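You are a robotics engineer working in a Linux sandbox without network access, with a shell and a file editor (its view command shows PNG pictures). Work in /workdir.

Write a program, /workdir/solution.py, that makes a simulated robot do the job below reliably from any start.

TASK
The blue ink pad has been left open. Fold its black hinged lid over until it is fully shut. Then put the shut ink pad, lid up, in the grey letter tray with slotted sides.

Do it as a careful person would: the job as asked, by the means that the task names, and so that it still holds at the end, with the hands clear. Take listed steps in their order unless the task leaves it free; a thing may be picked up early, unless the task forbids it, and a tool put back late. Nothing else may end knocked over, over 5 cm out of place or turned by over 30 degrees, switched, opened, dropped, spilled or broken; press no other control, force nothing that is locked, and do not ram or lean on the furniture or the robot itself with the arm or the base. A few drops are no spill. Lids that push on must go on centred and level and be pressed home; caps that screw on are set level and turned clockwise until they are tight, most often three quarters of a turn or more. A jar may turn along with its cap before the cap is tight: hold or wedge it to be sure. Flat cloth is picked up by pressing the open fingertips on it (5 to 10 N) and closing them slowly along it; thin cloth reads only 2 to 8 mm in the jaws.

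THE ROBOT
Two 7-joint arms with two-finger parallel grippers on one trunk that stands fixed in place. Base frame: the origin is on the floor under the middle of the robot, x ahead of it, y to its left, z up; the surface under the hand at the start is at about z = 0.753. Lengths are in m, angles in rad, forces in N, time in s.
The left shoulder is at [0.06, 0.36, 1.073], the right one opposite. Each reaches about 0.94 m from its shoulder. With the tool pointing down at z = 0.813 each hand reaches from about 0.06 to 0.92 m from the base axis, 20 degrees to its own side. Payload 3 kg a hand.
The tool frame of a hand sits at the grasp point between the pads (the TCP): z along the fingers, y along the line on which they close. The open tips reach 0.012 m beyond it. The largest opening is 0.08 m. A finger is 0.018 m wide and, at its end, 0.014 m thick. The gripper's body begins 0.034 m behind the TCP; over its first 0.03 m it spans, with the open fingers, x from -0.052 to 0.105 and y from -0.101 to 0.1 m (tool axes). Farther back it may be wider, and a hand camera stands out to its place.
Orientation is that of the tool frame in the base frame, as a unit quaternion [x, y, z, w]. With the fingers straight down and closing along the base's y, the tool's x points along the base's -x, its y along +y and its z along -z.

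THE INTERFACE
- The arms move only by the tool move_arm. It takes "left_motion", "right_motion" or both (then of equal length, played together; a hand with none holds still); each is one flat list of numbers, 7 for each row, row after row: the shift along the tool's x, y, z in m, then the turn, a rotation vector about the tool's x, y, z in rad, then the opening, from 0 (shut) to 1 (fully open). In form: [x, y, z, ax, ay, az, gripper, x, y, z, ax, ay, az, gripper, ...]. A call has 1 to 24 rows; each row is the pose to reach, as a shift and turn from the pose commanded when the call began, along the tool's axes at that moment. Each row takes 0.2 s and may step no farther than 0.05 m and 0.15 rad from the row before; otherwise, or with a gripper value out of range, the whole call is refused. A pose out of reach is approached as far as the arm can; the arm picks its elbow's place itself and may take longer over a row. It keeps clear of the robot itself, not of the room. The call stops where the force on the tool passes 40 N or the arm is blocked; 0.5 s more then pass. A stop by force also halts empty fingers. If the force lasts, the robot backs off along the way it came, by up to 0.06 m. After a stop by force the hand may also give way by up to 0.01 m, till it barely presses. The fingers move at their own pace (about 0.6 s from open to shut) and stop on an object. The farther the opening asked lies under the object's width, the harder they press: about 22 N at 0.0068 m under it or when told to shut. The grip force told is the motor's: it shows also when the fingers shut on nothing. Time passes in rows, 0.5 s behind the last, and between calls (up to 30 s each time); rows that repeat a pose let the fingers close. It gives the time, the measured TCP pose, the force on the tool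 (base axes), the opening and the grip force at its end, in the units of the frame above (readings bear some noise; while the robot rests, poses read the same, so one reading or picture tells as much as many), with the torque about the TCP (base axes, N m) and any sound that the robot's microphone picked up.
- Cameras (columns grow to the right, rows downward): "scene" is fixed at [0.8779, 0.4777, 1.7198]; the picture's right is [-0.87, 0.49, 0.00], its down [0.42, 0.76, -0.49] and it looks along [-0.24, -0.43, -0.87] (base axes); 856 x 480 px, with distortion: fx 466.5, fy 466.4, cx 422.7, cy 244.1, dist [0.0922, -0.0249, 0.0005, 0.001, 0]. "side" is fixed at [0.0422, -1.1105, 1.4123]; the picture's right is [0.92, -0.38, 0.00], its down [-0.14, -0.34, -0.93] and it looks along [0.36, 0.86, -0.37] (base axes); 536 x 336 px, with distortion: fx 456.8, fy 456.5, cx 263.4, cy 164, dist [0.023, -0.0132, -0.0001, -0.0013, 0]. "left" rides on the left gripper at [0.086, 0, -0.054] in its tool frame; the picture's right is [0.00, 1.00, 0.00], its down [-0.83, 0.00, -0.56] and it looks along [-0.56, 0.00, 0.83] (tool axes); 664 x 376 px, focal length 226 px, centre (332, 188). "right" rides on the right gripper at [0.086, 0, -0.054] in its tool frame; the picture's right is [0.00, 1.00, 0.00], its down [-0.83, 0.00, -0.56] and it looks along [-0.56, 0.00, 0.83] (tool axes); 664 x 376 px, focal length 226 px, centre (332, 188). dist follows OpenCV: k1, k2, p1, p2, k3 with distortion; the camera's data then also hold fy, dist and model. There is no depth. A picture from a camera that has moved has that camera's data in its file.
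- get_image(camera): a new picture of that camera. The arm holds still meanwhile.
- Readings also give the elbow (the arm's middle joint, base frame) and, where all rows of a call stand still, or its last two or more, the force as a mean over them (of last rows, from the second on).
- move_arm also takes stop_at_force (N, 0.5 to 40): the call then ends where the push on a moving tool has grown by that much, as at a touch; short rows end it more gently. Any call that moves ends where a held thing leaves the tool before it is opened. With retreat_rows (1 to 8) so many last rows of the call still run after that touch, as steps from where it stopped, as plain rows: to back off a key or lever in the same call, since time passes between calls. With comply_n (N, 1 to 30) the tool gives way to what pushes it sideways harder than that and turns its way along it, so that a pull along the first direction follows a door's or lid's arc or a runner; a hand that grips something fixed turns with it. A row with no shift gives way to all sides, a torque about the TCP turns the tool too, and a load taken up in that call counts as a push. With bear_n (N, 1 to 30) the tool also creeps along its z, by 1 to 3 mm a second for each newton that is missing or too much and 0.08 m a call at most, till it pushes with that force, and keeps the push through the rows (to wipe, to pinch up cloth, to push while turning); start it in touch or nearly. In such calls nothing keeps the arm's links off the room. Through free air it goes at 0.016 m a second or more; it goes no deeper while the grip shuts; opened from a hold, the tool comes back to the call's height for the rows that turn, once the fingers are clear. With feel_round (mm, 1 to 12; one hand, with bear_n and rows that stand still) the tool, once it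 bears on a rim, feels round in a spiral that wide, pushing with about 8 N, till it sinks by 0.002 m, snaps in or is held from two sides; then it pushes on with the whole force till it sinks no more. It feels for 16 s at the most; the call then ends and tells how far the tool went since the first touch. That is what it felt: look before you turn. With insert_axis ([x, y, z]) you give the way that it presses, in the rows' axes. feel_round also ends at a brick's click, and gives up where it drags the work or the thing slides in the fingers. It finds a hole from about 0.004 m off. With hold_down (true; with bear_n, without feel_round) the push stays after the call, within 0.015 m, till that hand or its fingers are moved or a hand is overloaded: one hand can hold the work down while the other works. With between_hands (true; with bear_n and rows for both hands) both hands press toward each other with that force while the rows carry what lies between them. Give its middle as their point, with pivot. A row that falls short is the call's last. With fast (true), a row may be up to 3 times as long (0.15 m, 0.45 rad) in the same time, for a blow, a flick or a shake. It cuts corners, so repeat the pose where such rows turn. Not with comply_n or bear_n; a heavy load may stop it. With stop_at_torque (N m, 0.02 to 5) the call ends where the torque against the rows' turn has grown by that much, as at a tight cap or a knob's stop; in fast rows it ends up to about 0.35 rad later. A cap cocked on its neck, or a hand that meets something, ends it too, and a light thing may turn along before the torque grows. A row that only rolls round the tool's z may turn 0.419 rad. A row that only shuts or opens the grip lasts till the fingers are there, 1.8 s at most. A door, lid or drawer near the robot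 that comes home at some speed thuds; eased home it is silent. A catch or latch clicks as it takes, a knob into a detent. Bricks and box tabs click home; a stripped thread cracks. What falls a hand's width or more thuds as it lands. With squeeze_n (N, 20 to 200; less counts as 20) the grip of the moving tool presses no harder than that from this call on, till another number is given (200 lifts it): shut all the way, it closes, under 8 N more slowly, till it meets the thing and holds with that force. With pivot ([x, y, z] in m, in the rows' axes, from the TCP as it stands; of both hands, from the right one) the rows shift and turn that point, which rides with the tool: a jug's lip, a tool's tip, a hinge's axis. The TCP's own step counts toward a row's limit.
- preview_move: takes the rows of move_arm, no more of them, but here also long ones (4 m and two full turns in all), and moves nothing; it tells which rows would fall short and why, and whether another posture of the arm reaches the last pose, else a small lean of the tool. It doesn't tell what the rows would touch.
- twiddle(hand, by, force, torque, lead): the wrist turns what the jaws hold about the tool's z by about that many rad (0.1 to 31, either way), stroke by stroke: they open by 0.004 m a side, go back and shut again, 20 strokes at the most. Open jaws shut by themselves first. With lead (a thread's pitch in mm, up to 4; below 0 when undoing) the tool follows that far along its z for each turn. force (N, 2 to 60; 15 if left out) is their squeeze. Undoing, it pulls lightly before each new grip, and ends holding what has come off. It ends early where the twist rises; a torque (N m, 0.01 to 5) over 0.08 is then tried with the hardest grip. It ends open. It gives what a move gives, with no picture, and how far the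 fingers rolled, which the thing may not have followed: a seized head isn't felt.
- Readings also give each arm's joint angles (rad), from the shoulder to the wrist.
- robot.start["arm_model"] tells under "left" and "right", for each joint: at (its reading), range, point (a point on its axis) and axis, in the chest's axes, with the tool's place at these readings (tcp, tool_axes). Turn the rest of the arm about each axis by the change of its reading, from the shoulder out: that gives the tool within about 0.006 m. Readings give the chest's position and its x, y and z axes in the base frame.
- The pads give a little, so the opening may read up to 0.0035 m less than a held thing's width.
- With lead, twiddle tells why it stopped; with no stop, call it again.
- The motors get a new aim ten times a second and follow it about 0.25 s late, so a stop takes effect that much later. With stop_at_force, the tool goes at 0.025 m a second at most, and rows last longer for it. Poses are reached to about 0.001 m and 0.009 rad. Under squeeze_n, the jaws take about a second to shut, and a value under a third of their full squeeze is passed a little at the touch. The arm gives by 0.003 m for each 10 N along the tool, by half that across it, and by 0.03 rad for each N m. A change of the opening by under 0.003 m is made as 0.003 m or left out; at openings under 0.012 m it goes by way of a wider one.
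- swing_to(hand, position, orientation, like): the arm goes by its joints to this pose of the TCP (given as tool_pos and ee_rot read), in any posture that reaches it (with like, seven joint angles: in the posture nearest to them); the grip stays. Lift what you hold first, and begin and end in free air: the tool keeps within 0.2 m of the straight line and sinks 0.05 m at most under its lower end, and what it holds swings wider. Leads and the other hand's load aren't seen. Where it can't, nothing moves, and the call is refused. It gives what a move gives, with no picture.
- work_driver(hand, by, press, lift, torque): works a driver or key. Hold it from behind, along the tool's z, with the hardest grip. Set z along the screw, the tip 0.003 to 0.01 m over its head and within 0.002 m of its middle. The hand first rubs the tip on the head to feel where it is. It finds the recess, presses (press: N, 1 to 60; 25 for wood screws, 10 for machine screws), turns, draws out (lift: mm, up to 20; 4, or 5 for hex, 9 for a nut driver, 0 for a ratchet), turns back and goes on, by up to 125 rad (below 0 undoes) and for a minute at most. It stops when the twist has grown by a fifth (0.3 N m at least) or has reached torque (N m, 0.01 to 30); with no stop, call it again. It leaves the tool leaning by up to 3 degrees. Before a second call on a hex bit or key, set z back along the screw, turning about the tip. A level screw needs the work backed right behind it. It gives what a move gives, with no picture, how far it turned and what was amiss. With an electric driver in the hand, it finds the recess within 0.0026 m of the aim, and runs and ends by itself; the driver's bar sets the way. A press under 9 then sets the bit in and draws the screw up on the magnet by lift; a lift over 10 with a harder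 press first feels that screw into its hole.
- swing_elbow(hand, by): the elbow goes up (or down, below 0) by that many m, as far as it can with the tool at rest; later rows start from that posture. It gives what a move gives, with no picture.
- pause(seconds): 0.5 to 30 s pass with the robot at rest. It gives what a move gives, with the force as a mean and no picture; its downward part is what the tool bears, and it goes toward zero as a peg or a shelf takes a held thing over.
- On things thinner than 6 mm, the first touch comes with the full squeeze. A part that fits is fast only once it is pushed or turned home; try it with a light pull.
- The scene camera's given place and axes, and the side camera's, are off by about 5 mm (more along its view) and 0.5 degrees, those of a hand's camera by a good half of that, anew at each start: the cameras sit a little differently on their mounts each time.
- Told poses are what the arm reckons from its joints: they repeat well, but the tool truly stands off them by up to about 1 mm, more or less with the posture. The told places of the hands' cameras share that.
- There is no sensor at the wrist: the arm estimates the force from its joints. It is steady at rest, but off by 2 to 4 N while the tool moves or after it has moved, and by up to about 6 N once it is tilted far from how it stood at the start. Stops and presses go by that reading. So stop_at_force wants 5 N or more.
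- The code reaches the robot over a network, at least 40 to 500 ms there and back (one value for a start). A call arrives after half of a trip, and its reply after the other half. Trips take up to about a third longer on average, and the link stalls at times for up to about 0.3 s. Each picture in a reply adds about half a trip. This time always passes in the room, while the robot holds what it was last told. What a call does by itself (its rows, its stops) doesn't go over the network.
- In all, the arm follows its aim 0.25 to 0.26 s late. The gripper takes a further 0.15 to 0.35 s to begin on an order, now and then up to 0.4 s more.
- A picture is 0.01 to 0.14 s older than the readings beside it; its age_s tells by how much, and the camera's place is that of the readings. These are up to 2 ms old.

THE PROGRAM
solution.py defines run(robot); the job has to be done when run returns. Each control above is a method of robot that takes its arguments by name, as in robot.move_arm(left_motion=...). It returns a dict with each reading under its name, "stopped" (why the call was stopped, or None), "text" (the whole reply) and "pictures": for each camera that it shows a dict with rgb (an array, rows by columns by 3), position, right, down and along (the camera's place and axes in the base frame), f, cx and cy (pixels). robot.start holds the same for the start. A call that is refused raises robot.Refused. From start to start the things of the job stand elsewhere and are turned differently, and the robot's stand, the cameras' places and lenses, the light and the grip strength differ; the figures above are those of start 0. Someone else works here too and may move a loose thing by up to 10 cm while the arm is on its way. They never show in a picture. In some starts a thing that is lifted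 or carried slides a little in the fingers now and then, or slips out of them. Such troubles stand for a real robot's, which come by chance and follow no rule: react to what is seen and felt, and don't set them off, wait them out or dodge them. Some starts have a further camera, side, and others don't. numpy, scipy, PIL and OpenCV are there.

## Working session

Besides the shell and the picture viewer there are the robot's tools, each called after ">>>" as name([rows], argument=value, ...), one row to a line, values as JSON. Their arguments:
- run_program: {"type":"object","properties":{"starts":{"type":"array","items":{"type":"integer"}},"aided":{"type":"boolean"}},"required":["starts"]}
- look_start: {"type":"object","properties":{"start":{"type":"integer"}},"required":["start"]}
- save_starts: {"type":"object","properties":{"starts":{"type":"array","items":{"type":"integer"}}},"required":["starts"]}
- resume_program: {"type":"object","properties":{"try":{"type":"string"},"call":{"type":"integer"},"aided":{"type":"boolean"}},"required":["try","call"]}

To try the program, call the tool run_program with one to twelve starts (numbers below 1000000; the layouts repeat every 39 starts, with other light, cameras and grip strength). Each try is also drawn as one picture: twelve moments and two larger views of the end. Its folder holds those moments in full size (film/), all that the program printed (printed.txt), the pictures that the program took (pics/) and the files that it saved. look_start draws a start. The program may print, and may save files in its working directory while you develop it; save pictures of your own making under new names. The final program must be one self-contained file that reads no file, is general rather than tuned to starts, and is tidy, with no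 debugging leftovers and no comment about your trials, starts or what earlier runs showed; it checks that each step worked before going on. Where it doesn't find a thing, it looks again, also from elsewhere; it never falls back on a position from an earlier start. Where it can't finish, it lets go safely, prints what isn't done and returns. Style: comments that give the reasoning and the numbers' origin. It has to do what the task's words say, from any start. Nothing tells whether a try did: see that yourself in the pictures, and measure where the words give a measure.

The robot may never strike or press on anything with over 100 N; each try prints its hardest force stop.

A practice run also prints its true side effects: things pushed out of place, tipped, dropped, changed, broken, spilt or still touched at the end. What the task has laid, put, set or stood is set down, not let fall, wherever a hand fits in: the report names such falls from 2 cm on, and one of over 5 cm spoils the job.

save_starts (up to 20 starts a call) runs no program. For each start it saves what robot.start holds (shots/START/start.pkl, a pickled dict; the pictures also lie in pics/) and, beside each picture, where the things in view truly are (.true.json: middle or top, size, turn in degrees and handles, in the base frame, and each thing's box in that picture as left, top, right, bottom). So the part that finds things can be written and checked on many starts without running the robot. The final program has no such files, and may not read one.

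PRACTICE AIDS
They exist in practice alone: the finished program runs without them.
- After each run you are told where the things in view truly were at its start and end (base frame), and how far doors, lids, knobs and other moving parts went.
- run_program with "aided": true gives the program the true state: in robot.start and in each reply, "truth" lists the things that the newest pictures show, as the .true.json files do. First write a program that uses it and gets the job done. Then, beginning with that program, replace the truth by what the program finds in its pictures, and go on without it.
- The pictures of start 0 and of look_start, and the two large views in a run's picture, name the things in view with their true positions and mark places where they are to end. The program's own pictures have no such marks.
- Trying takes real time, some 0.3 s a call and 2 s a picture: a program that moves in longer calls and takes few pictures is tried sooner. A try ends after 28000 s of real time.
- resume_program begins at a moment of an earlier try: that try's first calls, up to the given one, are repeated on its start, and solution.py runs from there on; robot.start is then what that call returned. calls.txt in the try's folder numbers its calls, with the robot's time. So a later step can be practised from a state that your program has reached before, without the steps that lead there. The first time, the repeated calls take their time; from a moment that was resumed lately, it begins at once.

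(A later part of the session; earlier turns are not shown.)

>>> run_program(starts=[28,29,30,31,32,33,34,35,36,37,38])

```text
start 28: the program ran to its end; ended at 119 s after 45 calls; force stops 0; side effects: none; picture: runs/033_start28/film.png
truly, at the start (base frame, m): ink pad lid middle [0.488, -0.026, 0.793], turned to 125.2 degrees (shut 0.0, open 178.0); ink pad middle [0.426, -0.014, 0.764], turned -101.0 degrees; letter tray top [0.858, 0.125, 0.761], turned -177.0 degrees; rubber stamp middle [0.538, 0.109, 0.796], turned -100.0 degrees; loose order slip middle [0.662, 0.214, 0.757], its own corners [[0.624, 0.266, 0.757], [0.627, 0.161, 0.757], [0.701, 0.163, 0.757], [0.698, 0.268, 0.757]], 100% lying open; pencil middle [0.58, -0.261, 0.76], turned -96.0 degrees; pen middle [0.54, -0.251, 0.762], turned -105.0 degrees; eraser middle [0.645, -0.316, 0.762], turned -160.0 degrees; paper scrap middle [0.505, -0.352, 0.76], turned -180.0 degrees; paper scrap middle [0.725, -0.35, 0.758], turned -140.0 degrees; white tub middle [0.631, -0.476, 0.807], turned -176.0 degrees; marker pen middle [0.805, -0.29, 0.766], turned -165.0 degrees; punch lever middle [0.855, -0.13, 0.812], turned to -0.0 degrees (shut 0.0, open 17.0); loose job slip middle [0.554, -0.021, 0.757], its own corners [[0.518, 0.032, 0.757], [0.515, -0.073, 0.757], [0.589, -0.075, 0.757], [0.592, 0.03, 0.757]], 100% lying open; slip pad middle [0.659, 0.009, 0.761], turned -85.0 degrees; box lid middle [0.716, 0.599, 0.837], turned -90.0 degrees
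truly, at the end (base frame, m): ink pad lid middle [0.861, 0.125, 0.777], turned to -0.0 degrees (shut 0.0, open 178.0); ink pad middle [0.861, 0.125, 0.768], turned -176.0 degrees; letter tray top [0.858, 0.125, 0.761], turned -177.0 degrees; letter tray middle [0.858, 0.125, 0.789], turned -177.0 degrees; loose order slip middle [0.662, 0.214, 0.757], its own corners [[0.624, 0.266, 0.757], [0.627, 0.161, 0.757], [0.701, 0.163, 0.757], [0.698, 0.268, 0.757]], 100% lying open; slip pad middle [0.659, 0.009, 0.761], turned -85.0 degrees; rubber stamp middle [0.538, 0.109, 0.796], turned -100.0 degrees; punch lever middle [0.855, -0.13, 0.812], turned to -0.0 degrees (shut 0.0, open 17.0); punch pins middle [0.865, -0.13, 0.79], slid to -0.0 (shut 0.0, open 0.009); loose job slip middle [0.554, -0.021, 0.757], its own corners [[0.518, 0.032, 0.757], [0.515, -0.073, 0.757], [0.589, -0.075, 0.757], [0.592, 0.03, 0.757]], 100% lying open; hole punch middle [0.856, -0.13, 0.777], turned -88.0 degrees; glue stick middle [0.96, -0.229, 0.805], turned -180.0 degrees; marker pen middle [0.805, -0.29, 0.766], turned -165.0 degrees; paper scrap middle [0.488, -0.667, 0.758], turned 179.0 degrees; pencil middle [0.58, -0.261, 0.76], turned -96.0 degrees
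truly, parts that move: ink pad lid turns from 0 (shut) to 178 (open) degrees: 125.2 at the start, -0 to 125.2 on the way, -0 at the end; punch lever turns from 0 (shut) to 17 (open) degrees: -0 at the start, -0 to -0 on the way, -0 at the end; punch pins slides from 0 (shut) to 9 (open) mm: -0 at the start, -0 to -0 on the way, -0 at the end
Looking again: the ink pad slipped out of the fingers.
Looking again: the ink pad is not where it was.
Done: the ink pad is shut and set down in the letter tray.

start 29: the program ran to its end; ended at 82 s after 31 calls; force stops 0; side effects: none; picture: runs/033_start29/film.png
truly, at the start (base frame, m): ink pad lid middle [0.29, -0.152, 0.787], turned to 125.2 degrees (shut 0.0, open 178.0); ink pad middle [0.278, -0.089, 0.758], turned -169.0 degrees; letter tray top [0.861, 0.052, 0.755], turned -179.0 degrees; rubber stamp middle [0.541, 0.047, 0.79], turned -102.0 degrees; pencil middle [0.57, -0.324, 0.755], turned -98.0 degrees; pen middle [0.53, -0.313, 0.756], turned -107.0 degrees; eraser middle [0.633, -0.381, 0.756], turned -162.0 degrees; paper scrap middle [0.492, -0.412, 0.754], turned 178.0 degrees; white tub middle [0.613, -0.541, 0.801], turned -178.0 degrees; paper scrap middle [0.712, -0.419, 0.752], turned -142.0 degrees; loose job slip middle [0.552, -0.084, 0.751], its own corners [[0.519, -0.029, 0.751], [0.512, -0.134, 0.751], [0.585, -0.139, 0.751], [0.592, -0.034, 0.751]], 100% lying open; marker pen middle [0.793, -0.361, 0.76], turned -167.0 degrees; slip pad middle [0.658, -0.057, 0.755], turned -87.0 degrees; loose order slip middle [0.669, 0.148, 0.751], its own corners [[0.633, 0.201, 0.751], [0.632, 0.096, 0.751], [0.706, 0.095, 0.751], [0.707, 0.2, 0.751]], 100% lying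 open; punch lever middle [0.849, -0.204, 0.806], turned to -0.0 degrees (shut 0.0, open 17.0); hand brush middle [0.644, -0.68, 0.769], turned 178.0 degrees
truly, at the end (base frame, m): ink pad lid middle [0.863, 0.072, 0.771], turned to -0.0 degrees (shut 0.0, open 178.0); ink pad middle [0.863, 0.072, 0.762], turned -178.0 degrees; letter tray top [0.861, 0.052, 0.755], turned -179.0 degrees; letter tray middle [0.861, 0.052, 0.783], turned -179.0 degrees; loose order slip middle [0.669, 0.148, 0.751], its own corners [[0.633, 0.201, 0.751], [0.632, 0.096, 0.751], [0.706, 0.095, 0.751], [0.707, 0.2, 0.751]], 100% lying open; slip pad middle [0.658, -0.057, 0.755], turned -87.0 degrees; rubber stamp middle [0.541, 0.047, 0.79], turned -102.0 degrees; punch lever middle [0.849, -0.204, 0.806], turned to -0.0 degrees (shut 0.0, open 17.0); loose job slip middle [0.552, -0.084, 0.751], its own corners [[0.519, -0.029, 0.751], [0.512, -0.134, 0.751], [0.585, -0.139, 0.751], [0.592, -0.034, 0.751]], 100% lying open; hole punch middle [0.85, -0.204, 0.771], turned -90.0 degrees; glue stick middle [0.95, -0.306, 0.799], turned 178.0 degrees
truly, parts that move: ink pad lid turns from 0 (shut) to 178 (open) degrees: 125.2 at the start, -0 to 125.2 on the way, -0 at the end; punch lever turns from 0 (shut) to 17 (open) degrees: -0 at the start, -0 to -0 on the way, -0 at the end
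Done: the ink pad is shut and set down in the letter tray.

start 30: the program ran to its end; ended at 151 s after 66 calls; force stops 0; side effects: none; picture: runs/033_start30/film.png
truly, at the start (base frame, m): ink pad lid middle [0.512, -0.126, 0.789], turned to 125.2 degrees (shut 0.0, open 178.0); ink pad middle [0.464, -0.084, 0.759], turned -131.0 degrees; letter tray top [0.886, 0.096, 0.756], turned -172.0 degrees; pen middle [0.602, -0.307, 0.757], turned -100.0 degrees; pencil middle [0.643, -0.314, 0.756], turned -91.0 degrees; paper scrap middle [0.577, -0.41, 0.755], turned -175.0 degrees; rubber stamp middle [0.569, 0.051, 0.791], turned -95.0 degrees; loose order slip middle [0.684, 0.167, 0.753], its own corners [[0.641, 0.215, 0.752], [0.653, 0.111, 0.752], [0.726, 0.119, 0.752], [0.715, 0.223, 0.752]], 100% lying open; loose job slip middle [0.596, -0.077, 0.753], its own corners [[0.556, -0.027, 0.752], [0.562, -0.131, 0.752], [0.636, -0.127, 0.752], [0.63, -0.022, 0.753]], 100% lying open; eraser middle [0.713, -0.362, 0.758], turned -155.0 degrees; slip pad middle [0.698, -0.037, 0.756], turned -80.0 degrees; white tub middle [0.713, -0.523, 0.802], turned -171.0 degrees; paper scrap middle [0.796, -0.39, 0.754], turned -135.0 degrees; letter tray middle [0.886, 0.096, 0.785], turned -172.0 degrees; box lid middle [0.703, 0.556, 0.832], turned -85.0 degrees
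truly, at the end (base frame, m): ink pad lid middle [0.862, 0.174, 0.773], turned to -0.0 degrees (shut 0.0, open 178.0); ink pad middle [0.862, 0.174, 0.763], turned -172.0 degrees; letter tray top [0.886, 0.096, 0.756], turned -172.0 degrees; loose order slip middle [0.684, 0.167, 0.753], its own corners [[0.641, 0.215, 0.752], [0.653, 0.111, 0.752], [0.726, 0.119, 0.752], [0.715, 0.223, 0.752]], 100% lying open; letter tray middle [0.886, 0.096, 0.785], turned -172.0 degrees; slip pad middle [0.698, -0.037, 0.756], turned -80.0 degrees; rubber stamp middle [0.569, 0.051, 0.791], turned -95.0 degrees; loose job slip middle [0.596, -0.077, 0.753], its own corners [[0.556, -0.027, 0.752], [0.562, -0.131, 0.752], [0.636, -0.127, 0.752], [0.63, -0.022, 0.753]], 100% lying open; punch lever middle [0.905, -0.159, 0.807], turned to -0.0 degrees (shut 0.0, open 17.0); punch pins middle [0.916, -0.158, 0.786], slid to -0.0 (shut 0.0, open 0.009); hole punch middle [0.907, -0.159, 0.772], turned -83.0 degrees; box lid middle [0.703, 0.556, 0.832], turned -85.0 degrees
truly, parts that move: ink pad lid turns from 0 (shut) to 178 (open) degrees: 125.2 at the start, -0 to 125.2 on the way, -0 at the end; punch lever turns from 0 (shut) to 17 (open) degrees: -0 at the start, -0 to -0 on the way, -0 at the end; punch pins slides from 0 (shut) to 9 (open) mm: -0 at the start, -0 to -0 on the way, -0 at the end
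Looking again: the ink pad slipped out of the fingers.
Looking again: the ink pad slipped out of the fingers.
Looking again: the ink pad slipped out of the fingers.
Done: the ink pad is shut and set down in the letter tray.

start 31: the program ran to its end; ended at 196 s after 84 calls; force stops 0; side effects: none; picture: runs/033_start31/film.png
truly, at the start (base frame, m): ink pad lid middle [0.245, -0.204, 0.788], turned to 125.2 degrees (shut 0.0, open 178.0); ink pad middle [0.298, -0.239, 0.758], turned 57.0 degrees; letter tray top [0.865, 0.006, 0.755], turned -179.0 degrees; rubber stamp middle [0.545, 0.001, 0.79], turned -102.0 degrees; paper scrap middle [0.495, -0.458, 0.754], turned 178.0 degrees; pen middle [0.533, -0.359, 0.756], turned -107.0 degrees; loose job slip middle [0.556, -0.129, 0.752], its own corners [[0.522, -0.075, 0.752], [0.515, -0.179, 0.752], [0.589, -0.184, 0.752], [0.596, -0.079, 0.752]], 100% lying open; loose order slip middle [0.673, 0.102, 0.752], its own corners [[0.637, 0.155, 0.752], [0.635, 0.05, 0.752], [0.709, 0.049, 0.752], [0.711, 0.154, 0.752]], 100% lying open; slip pad middle [0.662, -0.103, 0.755], turned -87.0 degrees; pencil middle [0.573, -0.37, 0.755], turned -98.0 degrees; white tub middle [0.616, -0.587, 0.801], turned -178.0 degrees; eraser middle [0.636, -0.427, 0.757], turned -162.0 degrees
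truly, at the end (base frame, m): ink pad lid middle [0.882, 0.087, 0.772], turned to -0.0 degrees (shut 0.0, open 178.0); ink pad middle [0.882, 0.087, 0.762], turned 1.0 degrees; letter tray top [0.865, 0.006, 0.755], turned -179.0 degrees; letter tray middle [0.865, 0.006, 0.784], turned -179.0 degrees; loose order slip middle [0.673, 0.102, 0.752], its own corners [[0.637, 0.155, 0.752], [0.635, 0.05, 0.752], [0.709, 0.049, 0.752], [0.711, 0.154, 0.752]], 100% lying open; slip pad middle [0.662, -0.103, 0.755], turned -87.0 degrees; rubber stamp middle [0.545, 0.001, 0.79], turned -102.0 degrees; loose job slip middle [0.556, -0.129, 0.752], its own corners [[0.522, -0.075, 0.752], [0.515, -0.179, 0.752], [0.589, -0.184, 0.752], [0.596, -0.079, 0.752]], 100% lying open; punch lever middle [0.853, -0.249, 0.807], turned to -0.0 degrees (shut 0.0, open 17.0); punch pins middle [0.863, -0.249, 0.785], slid to -0.0 (shut 0.0, open 0.009); hole punch middle [0.854, -0.249, 0.771], turned -90.0 degrees; box lid middle [0.74, 0.485, 0.831], turned -92.0 degrees
truly, parts that move: ink pad lid turns from 0 (shut) to 178 (open) degrees: 125.2 at the start, -0 to 125.2 on the way, -0 at the end; punch lever turns from 0 (shut) to 17 (open) degrees: -0 at the start, -0 to -0 on the way, -0 at the end; punch pins slides from 0 (shut) to 9 (open) mm: -0 at the start, -0 to -0 on the way, -0 at the end
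Looking again: the ink pad slipped out of the fingers.
Looking again: the ink pad slipped out of the fingers.
Looking again: the ink pad is not where it was.
Looking again: the ink pad slipped out of the fingers.
Looking again: the ink pad slipped out of the fingers.
Done: the ink pad is shut and set down in the letter tray.

start 32: the program ran to its end; ended at 86 s after 29 calls; force stops 0; side effects: none; picture: runs/033_start32/film.png
truly, at the start (base frame, m): ink pad lid middle [0.37, -0.144, 0.788], turned to 125.2 degrees (shut 0.0, open 178.0); ink pad middle [0.336, -0.198, 0.759], turned -32.0 degrees; letter tray top [0.873, -0.008, 0.756], turned 180.0 degrees; rubber stamp middle [0.552, -0.006, 0.791], turned -103.0 degrees; pen middle [0.533, -0.366, 0.757], turned -108.0 degrees; paper scrap middle [0.493, -0.464, 0.755], turned 177.0 degrees; pencil middle [0.572, -0.378, 0.756], turned -99.0 degrees; loose job slip middle [0.56, -0.137, 0.753], its own corners [[0.528, -0.081, 0.752], [0.519, -0.186, 0.752], [0.592, -0.192, 0.752], [0.602, -0.088, 0.752]], 100% lying open; loose order slip middle [0.683, 0.092, 0.752], its own corners [[0.648, 0.146, 0.752], [0.644, 0.041, 0.752], [0.718, 0.038, 0.752], [0.722, 0.143, 0.752]], 100% lying open; eraser middle [0.634, -0.436, 0.758], turned -163.0 degrees; slip pad middle [0.667, -0.112, 0.756], turned -88.0 degrees; white tub middle [0.61, -0.595, 0.802], turned -179.0 degrees; paper scrap middle [0.712, -0.475, 0.753], turned -143.0 degrees
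truly, at the end (base frame, m): ink pad lid middle [0.861, 0.052, 0.772], turned to -0.0 degrees (shut 0.0, open 178.0); ink pad middle [0.861, 0.052, 0.763], turned 0.0 degrees; letter tray top [0.873, -0.008, 0.756], turned 180.0 degrees; loose order slip middle [0.683, 0.092, 0.752], its own corners [[0.648, 0.146, 0.752], [0.644, 0.041, 0.752], [0.718, 0.038, 0.752], [0.722, 0.143, 0.752]], 100% lying open; letter tray middle [0.873, -0.008, 0.785], turned 180.0 degrees; slip pad middle [0.667, -0.112, 0.756], turned -88.0 degrees; rubber stamp middle [0.552, -0.006, 0.791], turned -103.0 degrees; loose job slip middle [0.56, -0.137, 0.753], its own corners [[0.528, -0.081, 0.752], [0.519, -0.186, 0.752], [0.592, -0.192, 0.752], [0.602, -0.088, 0.752]], 100% lying open; punch lever middle [0.855, -0.263, 0.807], turned to -0.0 degrees (shut 0.0, open 17.0); hole punch middle [0.856, -0.263, 0.772], turned -91.0 degrees; box lid middle [0.759, 0.473, 0.832], turned -93.0 degrees
truly, parts that move: ink pad lid turns from 0 (shut) to 178 (open) degrees: 125.2 at the start, -0 to 125.2 on the way, -0 at the end; punch lever turns from 0 (shut) to 17 (open) degrees: -0 at the start, -0 to -0 on the way, -0 at the end
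Done: the ink pad is shut and set down in the letter tray.

start 33: the program ran to its end; ended at 184 s after 75 calls; force stops 0; side effects: none; picture: runs/033_start33/film.png
truly, at the start (base frame, m): ink pad lid middle [0.39, -0.054, 0.777], turned to 125.2 degrees (shut 0.0, open 178.0); ink pad middle [0.332, -0.081, 0.748], turned -65.0 degrees; letter tray top [0.881, 0.065, 0.745], turned -178.0 degrees; pencil middle [0.593, -0.314, 0.745], turned -97.0 degrees; pen middle [0.553, -0.303, 0.746], turned -106.0 degrees; rubber stamp middle [0.561, 0.057, 0.78], turned -101.0 degrees; loose order slip middle [0.688, 0.159, 0.741], its own corners [[0.652, 0.212, 0.741], [0.651, 0.107, 0.741], [0.725, 0.106, 0.741], [0.726, 0.211, 0.741]], 100% lying open; eraser middle [0.656, -0.371, 0.747], turned -161.0 degrees; paper scrap middle [0.516, -0.403, 0.744], turned 179.0 degrees; paper scrap middle [0.736, -0.407, 0.742], turned -141.0 degrees; loose job slip middle [0.573, -0.074, 0.742], its own corners [[0.539, -0.019, 0.741], [0.533, -0.124, 0.741], [0.607, -0.128, 0.741], [0.613, -0.023, 0.741]], 100% lying open; marker pen middle [0.817, -0.349, 0.75], turned -166.0 degrees; white tub middle [0.638, -0.53, 0.791], turned -177.0 degrees; punch lever middle [0.871, -0.191, 0.796], turned to -0.0 degrees (shut 0.0, open 17.0); slip pad middle [0.679, -0.046, 0.745], turned -86.0 degrees; box lid middle [0.752, 0.543, 0.821], turned -91.0 degrees
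truly, at the end (base frame, m): ink pad lid middle [0.881, 0.103, 0.761], turned to -0.0 degrees (shut 0.0, open 178.0); ink pad middle [0.881, 0.103, 0.752], turned -178.0 degrees; letter tray top [0.881, 0.065, 0.745], turned -178.0 degrees; letter tray middle [0.881, 0.065, 0.774], turned -178.0 degrees; loose order slip middle [0.688, 0.159, 0.741], its own corners [[0.652, 0.212, 0.741], [0.651, 0.107, 0.741], [0.725, 0.106, 0.741], [0.726, 0.211, 0.741]], 100% lying open; slip pad middle [0.679, -0.046, 0.745], turned -86.0 degrees; rubber stamp middle [0.561, 0.057, 0.78], turned -101.0 degrees; loose job slip middle [0.573, -0.074, 0.742], its own corners [[0.539, -0.019, 0.741], [0.533, -0.124, 0.741], [0.607, -0.128, 0.741], [0.613, -0.023, 0.741]], 100% lying open; punch lever middle [0.871, -0.191, 0.796], turned to -0.0 degrees (shut 0.0, open 17.0); hole punch middle [0.873, -0.191, 0.761], turned -89.0 degrees; glue stick middle [0.973, -0.293, 0.789], turned 179.0 degrees; box lid middle [0.752, 0.543, 0.821], turned -91.0 degrees
truly, parts that move: ink pad lid turns from 0 (shut) to 178 (open) degrees: 125.2 at the start, -0 to 125.2 on the way, -0 at the end; punch lever turns from 0 (shut) to 17 (open) degrees: -0 at the start, -0 to -0 on the way, -0 at the end
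Looking again: the ink pad slipped out of the fingers.
Looking again: the ink pad slipped out of the fingers.
Looking again: the ink pad slipped out of the fingers.
Looking again: the ink pad slipped out of the fingers.
Done: the ink pad is shut and set down in the letter tray.

start 34: the program ran to its end; ended at 88 s after 29 calls; force stops 0; side effects: none; picture: runs/033_start34/film.png
truly, at the start (base frame, m): ink pad lid middle [0.427, -0.078, 0.787], turned to 125.2 degrees (shut 0.0, open 178.0); ink pad middle [0.481, -0.044, 0.758], turned 122.0 degrees; letter tray top [0.899, 0.076, 0.755], turned 179.0 degrees; pencil middle [0.593, -0.289, 0.755], turned -100.0 degrees; eraser middle [0.654, -0.348, 0.757], turned -164.0 degrees; pen middle [0.554, -0.276, 0.756], turned -109.0 degrees; paper scrap middle [0.512, -0.373, 0.754], turned 176.0 degrees; white tub middle [0.628, -0.506, 0.801], turned 180.0 degrees; rubber stamp middle [0.579, 0.083, 0.79], turned -104.0 degrees; paper scrap middle [0.732, -0.388, 0.753], turned -144.0 degrees; marker pen middle [0.816, -0.334, 0.76], turned -169.0 degrees; loose order slip middle [0.711, 0.179, 0.752], its own corners [[0.677, 0.234, 0.751], [0.671, 0.129, 0.751], [0.745, 0.125, 0.751], [0.751, 0.23, 0.751]], 100% lying open; loose job slip middle [0.585, -0.047, 0.752], its own corners [[0.554, 0.009, 0.751], [0.543, -0.096, 0.751], [0.616, -0.103, 0.751], [0.627, 0.001, 0.751]], 100% lying open; punch lever middle [0.877, -0.179, 0.806], turned to -0.0 degrees (shut 0.0, open 17.0); slip pad middle [0.692, -0.025, 0.755], turned -89.0 degrees; punch pins middle [0.888, -0.179, 0.784], slid to -0.0 (shut 0.0, open 0.009)
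truly, at the end (base frame, m): ink pad lid middle [0.89, 0.117, 0.772], turned to -0.0 degrees (shut 0.0, open 178.0); ink pad middle [0.89, 0.117, 0.762], turned -1.0 degrees; letter tray top [0.899, 0.076, 0.755], turned 179.0 degrees; letter tray middle [0.899, 0.076, 0.784], turned 179.0 degrees; loose order slip middle [0.711, 0.179, 0.752], its own corners [[0.677, 0.234, 0.751], [0.671, 0.129, 0.751], [0.745, 0.125, 0.751], [0.751, 0.23, 0.751]], 100% lying open; slip pad middle [0.692, -0.025, 0.755], turned -89.0 degrees; rubber stamp middle [0.579, 0.083, 0.79], turned -104.0 degrees; loose job slip middle [0.588, -0.047, 0.752], its own corners [[0.555, 0.008, 0.751], [0.547, -0.097, 0.751], [0.621, -0.102, 0.751], [0.628, 0.003, 0.751]], 100% lying open; punch lever middle [0.877, -0.179, 0.806], turned to -0.0 degrees (shut 0.0, open 17.0); punch pins middle [0.888, -0.179, 0.784], slid to -0.0 (shut 0.0, open 0.009); hole punch middle [0.879, -0.179, 0.771], turned -92.0 degrees; box lid middle [0.793, 0.56, 0.831], turned -94.0 degrees; paper scrap middle [0.472, -0.686, 0.753], turned 175.0 degrees
truly, parts that move: ink pad lid turns from 0 (shut) to 178 (open) degrees: 125.2 at the start, -0 to 125.2 on the way, -0 at the end; punch lever turns from 0 (shut) to 17 (open) degrees: -0 at the start, -0 to -0 on the way, -0 at the end; punch pins slides from 0 (shut) to 9 (open) mm: -0 at the start, -0 to -0 on the way, -0 at the end
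Done: the ink pad is shut and set down in the letter tray.

start 35: the program ran to its end; ended at 121 s after 51 calls; force stops 0; side effects: none; picture: runs/033_start35/film.png
truly, at the start (base frame, m): ink pad lid middle [0.402, -0.216, 0.794], turned to 125.2 degrees (shut 0.0, open 178.0); ink pad middle [0.341, -0.197, 0.765], turned -107.0 degrees; letter tray top [0.838, 0.106, 0.762], turned -177.0 degrees; rubber stamp middle [0.518, 0.088, 0.797], turned -100.0 degrees; paper scrap middle [0.487, -0.372, 0.761], turned -180.0 degrees; loose job slip middle [0.534, -0.042, 0.759], its own corners [[0.498, 0.012, 0.758], [0.496, -0.093, 0.758], [0.569, -0.095, 0.758], [0.572, 0.01, 0.758]], 100% lying open; pen middle [0.521, -0.272, 0.763], turned -105.0 degrees; pencil middle [0.561, -0.282, 0.762], turned -96.0 degrees; slip pad middle [0.639, -0.011, 0.762], turned -85.0 degrees; eraser middle [0.626, -0.336, 0.764], turned -160.0 degrees; loose order slip middle [0.642, 0.194, 0.759], its own corners [[0.604, 0.246, 0.758], [0.606, 0.141, 0.758], [0.68, 0.143, 0.758], [0.678, 0.247, 0.758]], 100% lying open; white tub middle [0.612, -0.496, 0.808], turned -176.0 degrees; paper scrap middle [0.706, -0.37, 0.76], turned -140.0 degrees; hand brush middle [0.649, -0.634, 0.776], turned -180.0 degrees; letter tray middle [0.838, 0.106, 0.791], turned -177.0 degrees; marker pen middle [0.786, -0.31, 0.767], turned -165.0 degrees
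truly, at the end (base frame, m): ink pad lid middle [0.841, 0.105, 0.779], turned to -0.0 degrees (shut 0.0, open 178.0); ink pad middle [0.841, 0.105, 0.769], turned -176.0 degrees; letter tray top [0.838, 0.106, 0.762], turned -177.0 degrees; letter tray middle [0.838, 0.106, 0.791], turned -177.0 degrees; loose order slip middle [0.642, 0.194, 0.759], its own corners [[0.604, 0.246, 0.758], [0.606, 0.141, 0.758], [0.68, 0.143, 0.758], [0.678, 0.247, 0.758]], 100% lying open; slip pad middle [0.639, -0.011, 0.762], turned -85.0 degrees; rubber stamp middle [0.518, 0.088, 0.797], turned -100.0 degrees; punch lever middle [0.835, -0.15, 0.813], turned to -0.0 degrees (shut 0.0, open 17.0); punch pins middle [0.846, -0.15, 0.791], slid to -0.0 (shut 0.0, open 0.009); loose job slip middle [0.534, -0.042, 0.759], its own corners [[0.498, 0.012, 0.758], [0.496, -0.093, 0.758], [0.569, -0.095, 0.758], [0.572, 0.01, 0.758]], 100% lying open; hole punch middle [0.837, -0.15, 0.778], turned -88.0 degrees; glue stick middle [0.94, -0.249, 0.807], turned -180.0 degrees; marker pen middle [0.786, -0.31, 0.767], turned -165.0 degrees; pencil middle [0.561, -0.282, 0.762], turned -96.0 degrees
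truly, parts that move: ink pad lid turns from 0 (shut) to 178 (open) degrees: 125.2 at the start, -0 to 125.2 on the way, -0 at the end; punch lever turns from 0 (shut) to 17 (open) degrees: -0 at the start, -0 to -0 on the way, -0 at the end; punch pins slides from 0 (shut) to 9 (open) mm: -0 at the start, -0 to -0 on the way, -0 at the end
Looking again: the ink pad slipped out of the fingers.
Looking again: the ink pad slipped out of the fingers.
Done: the ink pad is shut and set down in the letter tray.

start 36: the program ran to its end; ended at 91 s after 29 calls; force stops 0; side effects: none; picture: runs/033_start36/film.png
truly, at the start (base frame, m): ink pad lid middle [0.46, -0.111, 0.796], turned to 125.2 degrees (shut 0.0, open 178.0); ink pad middle [0.402, -0.085, 0.767], turned -114.0 degrees; letter tray top [0.857, 0.183, 0.764], turned 1.0 degrees; pen middle [0.537, -0.255, 0.765], turned -104.0 degrees; paper scrap middle [0.504, -0.355, 0.763], turned -179.0 degrees; loose order slip middle [0.654, 0.213, 0.76], its own corners [[0.615, 0.264, 0.76], [0.618, 0.159, 0.76], [0.692, 0.161, 0.76], [0.689, 0.266, 0.76]], 100% lying open; pencil middle [0.577, -0.264, 0.764], turned -95.0 degrees; rubber stamp middle [0.53, 0.105, 0.799], turned -99.0 degrees; eraser middle [0.643, -0.318, 0.766], turned -159.0 degrees; letter tray middle [0.857, 0.183, 0.792], turned 1.0 degrees; white tub middle [0.631, -0.478, 0.81], turned -175.0 degrees; slip pad middle [0.652, 0.007, 0.764], turned -84.0 degrees; paper scrap middle [0.724, -0.351, 0.761], turned -139.0 degrees; loose job slip middle [0.548, -0.024, 0.761], its own corners [[0.512, 0.029, 0.76], [0.51, -0.076, 0.76], [0.584, -0.078, 0.76], [0.586, 0.027, 0.76]], 100% lying open;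 box lid middle [0.702, 0.598, 0.84], turned -89.0 degrees
truly, at the end (base frame, m): ink pad lid middle [0.861, 0.182, 0.78], turned to -0.0 degrees (shut 0.0, open 178.0); ink pad middle [0.861, 0.182, 0.771], turned -178.0 degrees; letter tray top [0.857, 0.183, 0.764], turned 1.0 degrees; letter tray middle [0.857, 0.183, 0.793], turned 1.0 degrees; loose order slip middle [0.654, 0.213, 0.76], its own corners [[0.615, 0.264, 0.76], [0.618, 0.159, 0.76], [0.692, 0.161, 0.76], [0.689, 0.266, 0.76]], 100% lying open; slip pad middle [0.652, 0.007, 0.764], turned -84.0 degrees; rubber stamp middle [0.53, 0.105, 0.799], turned -99.0 degrees; punch lever middle [0.85, -0.13, 0.815], turned to -0.0 degrees (shut 0.0, open 17.0); loose job slip middle [0.548, -0.024, 0.761], its own corners [[0.512, 0.029, 0.76], [0.51, -0.076, 0.76], [0.584, -0.078, 0.76], [0.586, 0.027, 0.76]], 100% lying open; punch pins middle [0.861, -0.129, 0.793], slid to -0.0 (shut 0.0, open 0.009); hole punch middle [0.852, -0.13, 0.78], turned -87.0 degrees; box lid middle [0.702, 0.598, 0.84], turned -89.0 degrees; paper scrap middle [0.491, -0.671, 0.762], turned 180.0 degrees; paper scrap middle [0.471, -0.717, 0.762], turned 161.0 degrees
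truly, parts that move: ink pad lid turns from 0 (shut) to 178 (open) degrees: 125.2 at the start, -0 to 125.2 on the way, -0 at the end; punch lever turns from 0 (shut) to 17 (open) degrees: -0 at the start, -0 to -0 on the way, -0 at the end; punch pins slides from 0 (shut) to 9 (open) mm: -0 at the start, -0 to -0 on the way, -0 at the end
Done: the ink pad is shut and set down in the letter tray.

start 37: the program ran to its end; ended at 82 s after 29 calls; force stops 0; side effects: none; picture: runs/033_start37/film.png
truly, at the start (base frame, m): ink pad lid middle [0.263, -0.049, 0.795], turned to 125.2 degrees (shut 0.0, open 178.0); ink pad middle [0.323, -0.029, 0.766], turned 108.0 degrees; letter tray top [0.915, 0.138, 0.763], turned 175.0 degrees; rubber stamp middle [0.581, 0.087, 0.798], turned -103.0 degrees; loose order slip middle [0.712, 0.184, 0.76], its own corners [[0.677, 0.238, 0.759], [0.673, 0.133, 0.759], [0.746, 0.13, 0.759], [0.751, 0.235, 0.759]], 100% lying open; pen middle [0.559, -0.273, 0.764], turned -108.0 degrees; pencil middle [0.598, -0.285, 0.763], turned -99.0 degrees; eraser middle [0.66, -0.344, 0.765], turned -163.0 degrees; paper scrap middle [0.518, -0.371, 0.762], turned 177.0 degrees; loose job slip middle [0.588, -0.044, 0.76], its own corners [[0.556, 0.012, 0.759], [0.546, -0.093, 0.759], [0.62, -0.1, 0.759], [0.63, 0.005, 0.759]], 100% lying open; slip pad middle [0.695, -0.021, 0.763], turned -88.0 degrees; paper scrap middle [0.738, -0.384, 0.761], turned -143.0 degrees; box lid middle [0.79, 0.565, 0.839], turned -93.0 degrees; white tub middle [0.635, -0.503, 0.809], turned -179.0 degrees; punch lever middle [0.881, -0.173, 0.814], turned to -0.0 degrees (shut 0.0, open 17.0); marker pen middle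 [0.821, -0.329, 0.768], turned -168.0 degrees
truly, at the end (base frame, m): ink pad lid middle [0.908, 0.179, 0.78], turned to -0.0 degrees (shut 0.0, open 178.0); ink pad middle [0.908, 0.179, 0.77], turned -5.0 degrees; letter tray top [0.915, 0.138, 0.763], turned 175.0 degrees; letter tray middle [0.915, 0.138, 0.792], turned 175.0 degrees; loose order slip middle [0.712, 0.184, 0.76], its own corners [[0.677, 0.238, 0.759], [0.673, 0.133, 0.759], [0.746, 0.13, 0.759], [0.751, 0.235, 0.759]], 100% lying open; slip pad middle [0.695, -0.021, 0.763], turned -88.0 degrees; rubber stamp middle [0.581, 0.087, 0.798], turned -103.0 degrees; loose job slip middle [0.588, -0.044, 0.76], its own corners [[0.556, 0.012, 0.759], [0.546, -0.093, 0.759], [0.62, -0.1, 0.759], [0.63, 0.005, 0.759]], 100% lying open; punch lever middle [0.881, -0.173, 0.814], turned to -0.0 degrees (shut 0.0, open 17.0); box lid middle [0.79, 0.565, 0.839], turned -93.0 degrees; hole punch middle [0.883, -0.173, 0.779], turned -91.0 degrees; archive box middle [0.79, 0.565, 0.737], turned -93.0 degrees; paper scrap middle [0.481, -0.684, 0.761], turned 175.0 degrees
truly, parts that move: ink pad lid turns from 0 (shut) to 178 (open) degrees: 125.2 at the start, -0 to 125.2 on the way, -0 at the end; punch lever turns from 0 (shut) to 17 (open) degrees: -0 at the start, -0 to -0 on the way, -0 at the end
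Done: the ink pad is shut and set down in the letter tray.

start 38: the program ran to its end; ended at 83 s after 31 calls; force stops 0; side effects: none; picture: runs/033_start38/film.png
truly, at the start (base frame, m): ink pad lid middle [0.328, -0.234, 0.789], turned to 125.2 degrees (shut 0.0, open 178.0); ink pad middle [0.286, -0.185, 0.76], turned -140.0 degrees; letter tray top [0.842, 0.061, 0.757], turned -177.0 degrees; rubber stamp middle [0.522, 0.045, 0.792], turned -100.0 degrees; pen middle [0.523, -0.315, 0.758], turned -105.0 degrees; paper scrap middle [0.488, -0.415, 0.756], turned -180.0 degrees; pencil middle [0.563, -0.325, 0.757], turned -96.0 degrees; loose job slip middle [0.537, -0.085, 0.753], its own corners [[0.502, -0.031, 0.753], [0.499, -0.136, 0.753], [0.572, -0.138, 0.753], [0.576, -0.034, 0.753]], 100% lying open; slip pad middle [0.642, -0.055, 0.757], turned -85.0 degrees; eraser middle [0.628, -0.38, 0.759], turned -160.0 degrees; loose order slip middle [0.647, 0.15, 0.753], its own corners [[0.609, 0.202, 0.753], [0.611, 0.097, 0.753], [0.685, 0.099, 0.753], [0.683, 0.204, 0.753]], 100% lying open; white tub middle [0.613, -0.54, 0.803], turned -176.0 degrees; paper scrap middle [0.708, -0.414, 0.754], turned -140.0 degrees; letter tray middle [0.842, 0.061, 0.785], turned -177.0 degrees
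truly, at the end (base frame, m): ink pad lid middle [0.81, 0.06, 0.773], turned to -0.0 degrees (shut 0.0, open 178.0); ink pad middle [0.81, 0.06, 0.764], turned -177.0 degrees; letter tray top [0.842, 0.061, 0.757], turned -177.0 degrees; letter tray middle [0.842, 0.061, 0.785], turned -177.0 degrees; loose order slip middle [0.647, 0.15, 0.753], its own corners [[0.609, 0.202, 0.753], [0.611, 0.097, 0.753], [0.685, 0.099, 0.753], [0.683, 0.204, 0.753]], 100% lying open; slip pad middle [0.642, -0.055, 0.757], turned -85.0 degrees; rubber stamp middle [0.522, 0.045, 0.792], turned -100.0 degrees; loose job slip middle [0.537, -0.085, 0.753], its own corners [[0.502, -0.031, 0.753], [0.499, -0.136, 0.753], [0.572, -0.138, 0.753], [0.576, -0.034, 0.753]], 100% lying open; punch lever middle [0.838, -0.195, 0.808], turned to -0.0 degrees (shut 0.0, open 17.0); punch pins middle [0.849, -0.194, 0.786], slid to -0.0 (shut 0.0, open 0.009); hole punch middle [0.84, -0.194, 0.773], turned -88.0 degrees; glue stick middle [0.943, -0.294, 0.801], turned -180.0 degrees; pencil middle [0.563, -0.325, 0.757], turned -96.0 degrees; pen middle [0.523, -0.315, 0.758], turned -105.0 degrees; marker pen middle [0.788, -0.354, 0.762], turned -165.0 degrees
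truly, parts that move: ink pad lid turns from 0 (shut) to 178 (open) degrees: 125.2 at the start, -0 to 125.2 on the way, -0 at the end; punch lever turns from 0 (shut) to 17 (open) degrees: -0 at the start, -0 to -0 on the way, -0 at the end; punch pins slides from 0 (shut) to 9 (open) mm: -0 at the start, -0 to -0 on the way, -0 at the end
Done: the ink pad is shut and set down in the letter tray.
```

View /workdir/runs/033_start30/film.png

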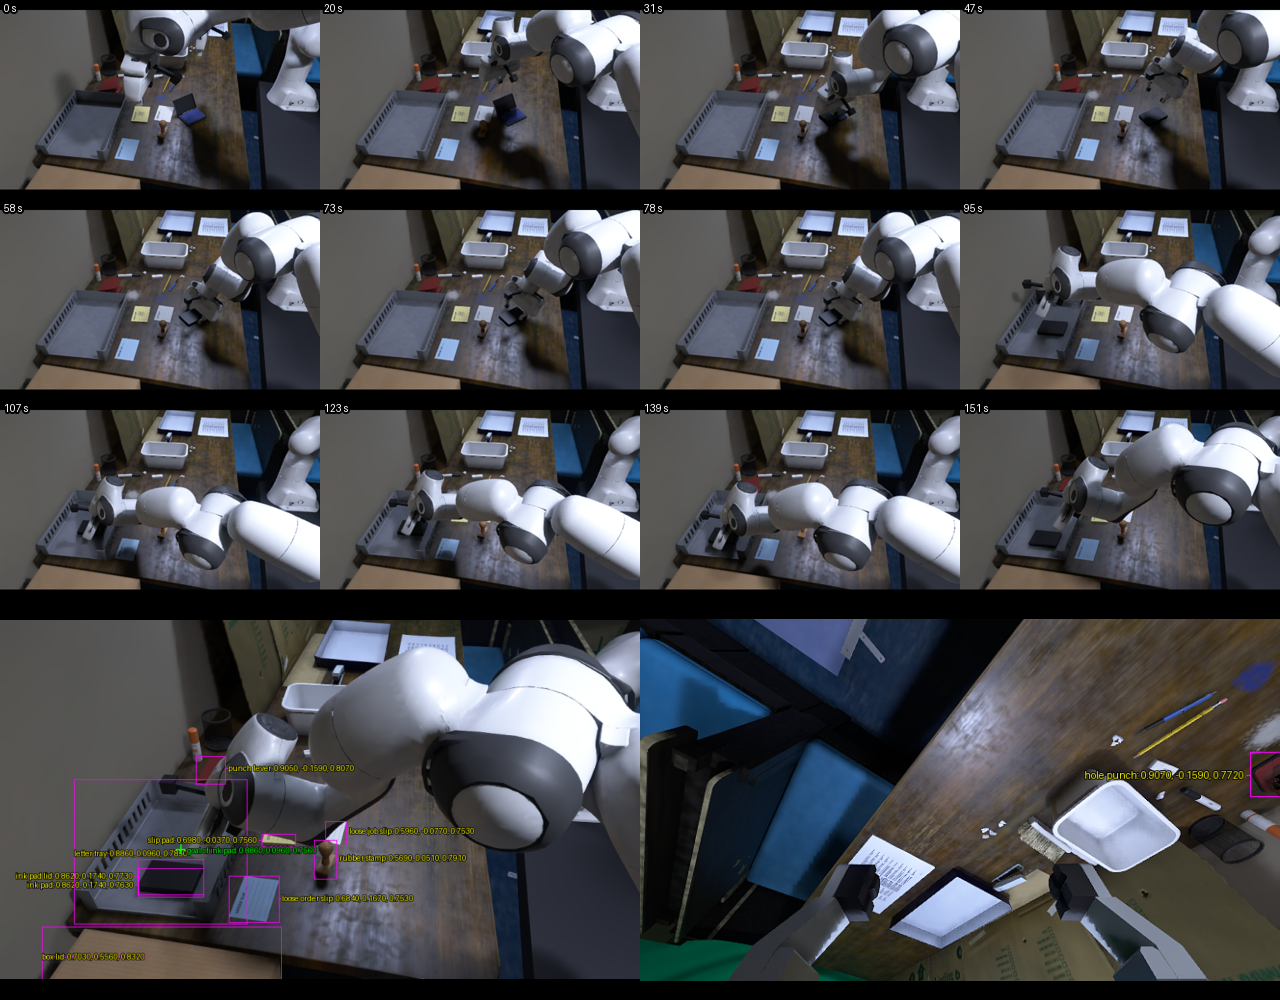

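View /workdir/runs/033_start31/film.png

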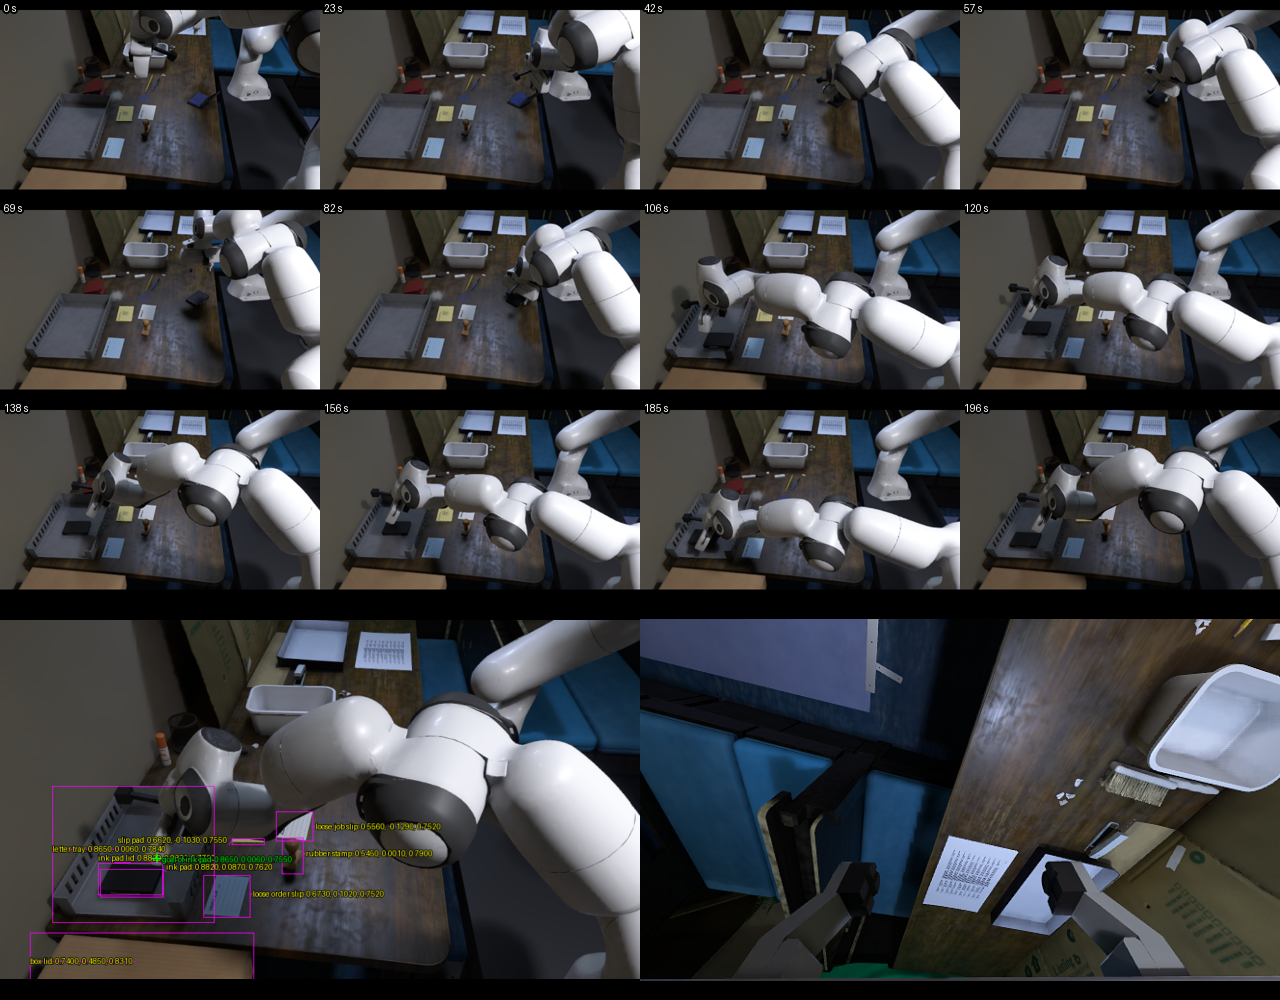

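View /workdir/runs/033_start33/film.png

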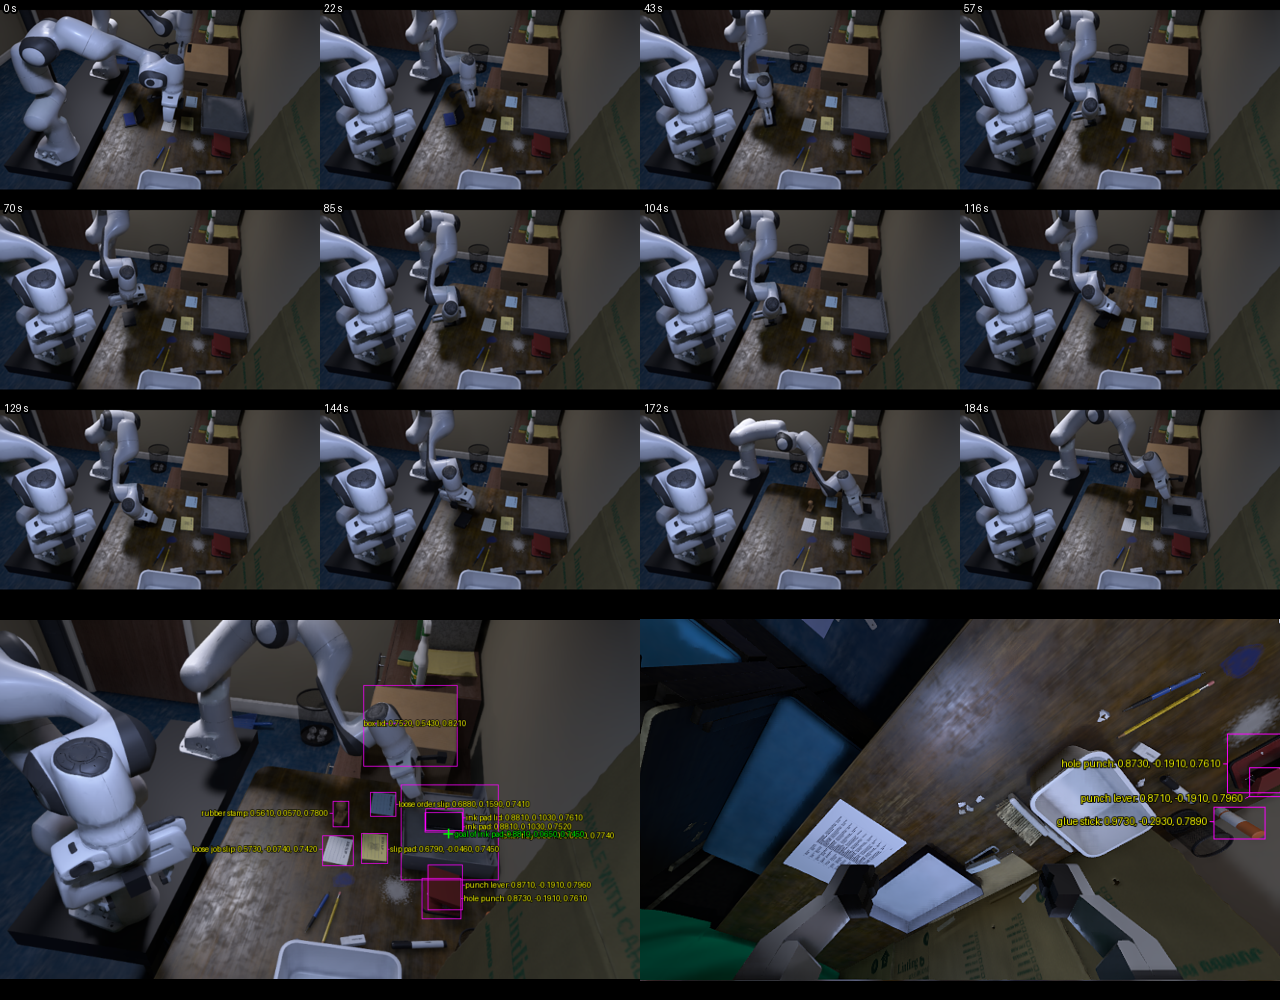

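```bash
cd /workdir; ls runs/033_start30; head -c 1500 runs/033_start30/calls.txt; for s in 28 30 31 33 35; do echo; echo == $s; grep -n -i "left the tool\|thud" runs/033_start$s/calls.txt | cut -c1-220; done
```

```text
calls.txt
film
film.png
pics
printed.txt
solution.py
1 5.1 s move_arm
2 7.9 s move_arm
3 8.1 s get_image
4 19.6 s move_arm
5 19.6 s get_image
6 24.9 s move_arm
7 27.5 s move_arm
8 27.6 s get_image
9 31.5 s move_arm
10 36.7 s move_arm
11 39.5 s move_arm
12 41.5 s move_arm
13 41.6 s get_image
14 46.5 s move_arm
15 51.0 s move_arm
16 51.0 s get_image
17 52.4 s move_arm
18 56.6 s move_arm
19 58.4 s move_arm
20 59.8 s move_arm
21 61.8 s move_arm
22 62.8 s move_arm
23 64.2 s move_arm
24 65.6 s move_arm
25 65.7 s get_image
26 68.3 s move_arm
27 72.9 s move_arm
28 73.0 s get_image
29 74.2 s move_arm
30 78.4 s move_arm
31 79.8 s move_arm
32 81.4 s move_arm
33 85.7 s move_arm
34 87.5 s move_arm
35 88.2 s move_arm
36 89.8 s move_arm
37 89.9 s get_image
38 95.2 s move_arm
39 99.7 s move_arm
40 99.8 s get_image
41 100.8 s move_arm
42 105.0 s move_arm
43 106.9 s move_arm
44 108.3 s move_arm
45 110.3 s move_arm
46 111.5 s move_arm
47 113.1 s move_arm
48 113.3 s get_image
49 118.3 s move_arm
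50 122.8 s move_arm
51 122.9 s get_image
52 123.9 s move_arm
53 128.3 s move_arm
54 130.0 s move_arm
55 131.6 s move_arm
56 133.0 s move_arm
57 133.1 s get_image
58 136.0 s move_arm
59 138.8 s move_arm
60 141.8 s move_arm
61 143.9 s move_arm
62 146.5 s move_arm
63 147.7 s move_arm
64 149.1 s move_arm
65 151.1 s move_arm
66 151.2 s get_image

== 28

== 30

== 31

== 33

== 35
```

```bash
cd /workdir && cmp solution.py runs/033_start38/solution.py && cmp solution.py runs/032_start50001/solution.py && echo same; grep -c "slipped" runs/03[23]_*/printed.txt | grep -v ":0"; ls runs/033_start28/film; grep -n -i "trial\|debug\|start [0-9]\|earlier run" solution.py
python3 - <<'E'
import glob
from PIL import Image, ImageDraw
def frames(r): return sorted(glob.glob(r+'/film/*'))
rs=['runs/033_start28','runs/033_start35','runs/032_start50087','runs/032_start60146']
S=Image.new('RGB',(1280,4*400))
for i,r in enumerate(rs):
    im=Image.open(r+'/film.png').crop((0,200,1280,600)); ImageDraw.Draw(im).text((60,0),r,fill='yellow'); S.paste(im,(0,400*i))
S.save('v/slips.png')
rs=sorted(glob.glob('runs/03[23]_*'))
S=Image.new('RGB',(5*320,5*182))
for i,r in enumerate(rs):
    p=sorted(glob.glob(r+'/pics/*.png'))[-1]
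    im=Image.open(p).convert('RGB').resize((320,181)); ImageDraw.Draw(im).text((2,2),r[9:],fill='yellow'); S.paste(im,(320*(i%5),182*(i//5)))
S.save('v/ends.png')
E
```

```text
same
runs/032_start50087/printed.txt:2
runs/032_start60146/printed.txt:2
runs/033_start28/printed.txt:1
runs/033_start30/printed.txt:3
runs/033_start31/printed.txt:4
runs/033_start33/printed.txt:4
runs/033_start35/printed.txt:2
00_0s.png
01_21s.png
02_26s.png
03_39s.png
04_47s.png
05_58s.png
06_63s.png
07_75s.png
08_82s.png
09_93s.png
10_102s.png
11_119s.png
```

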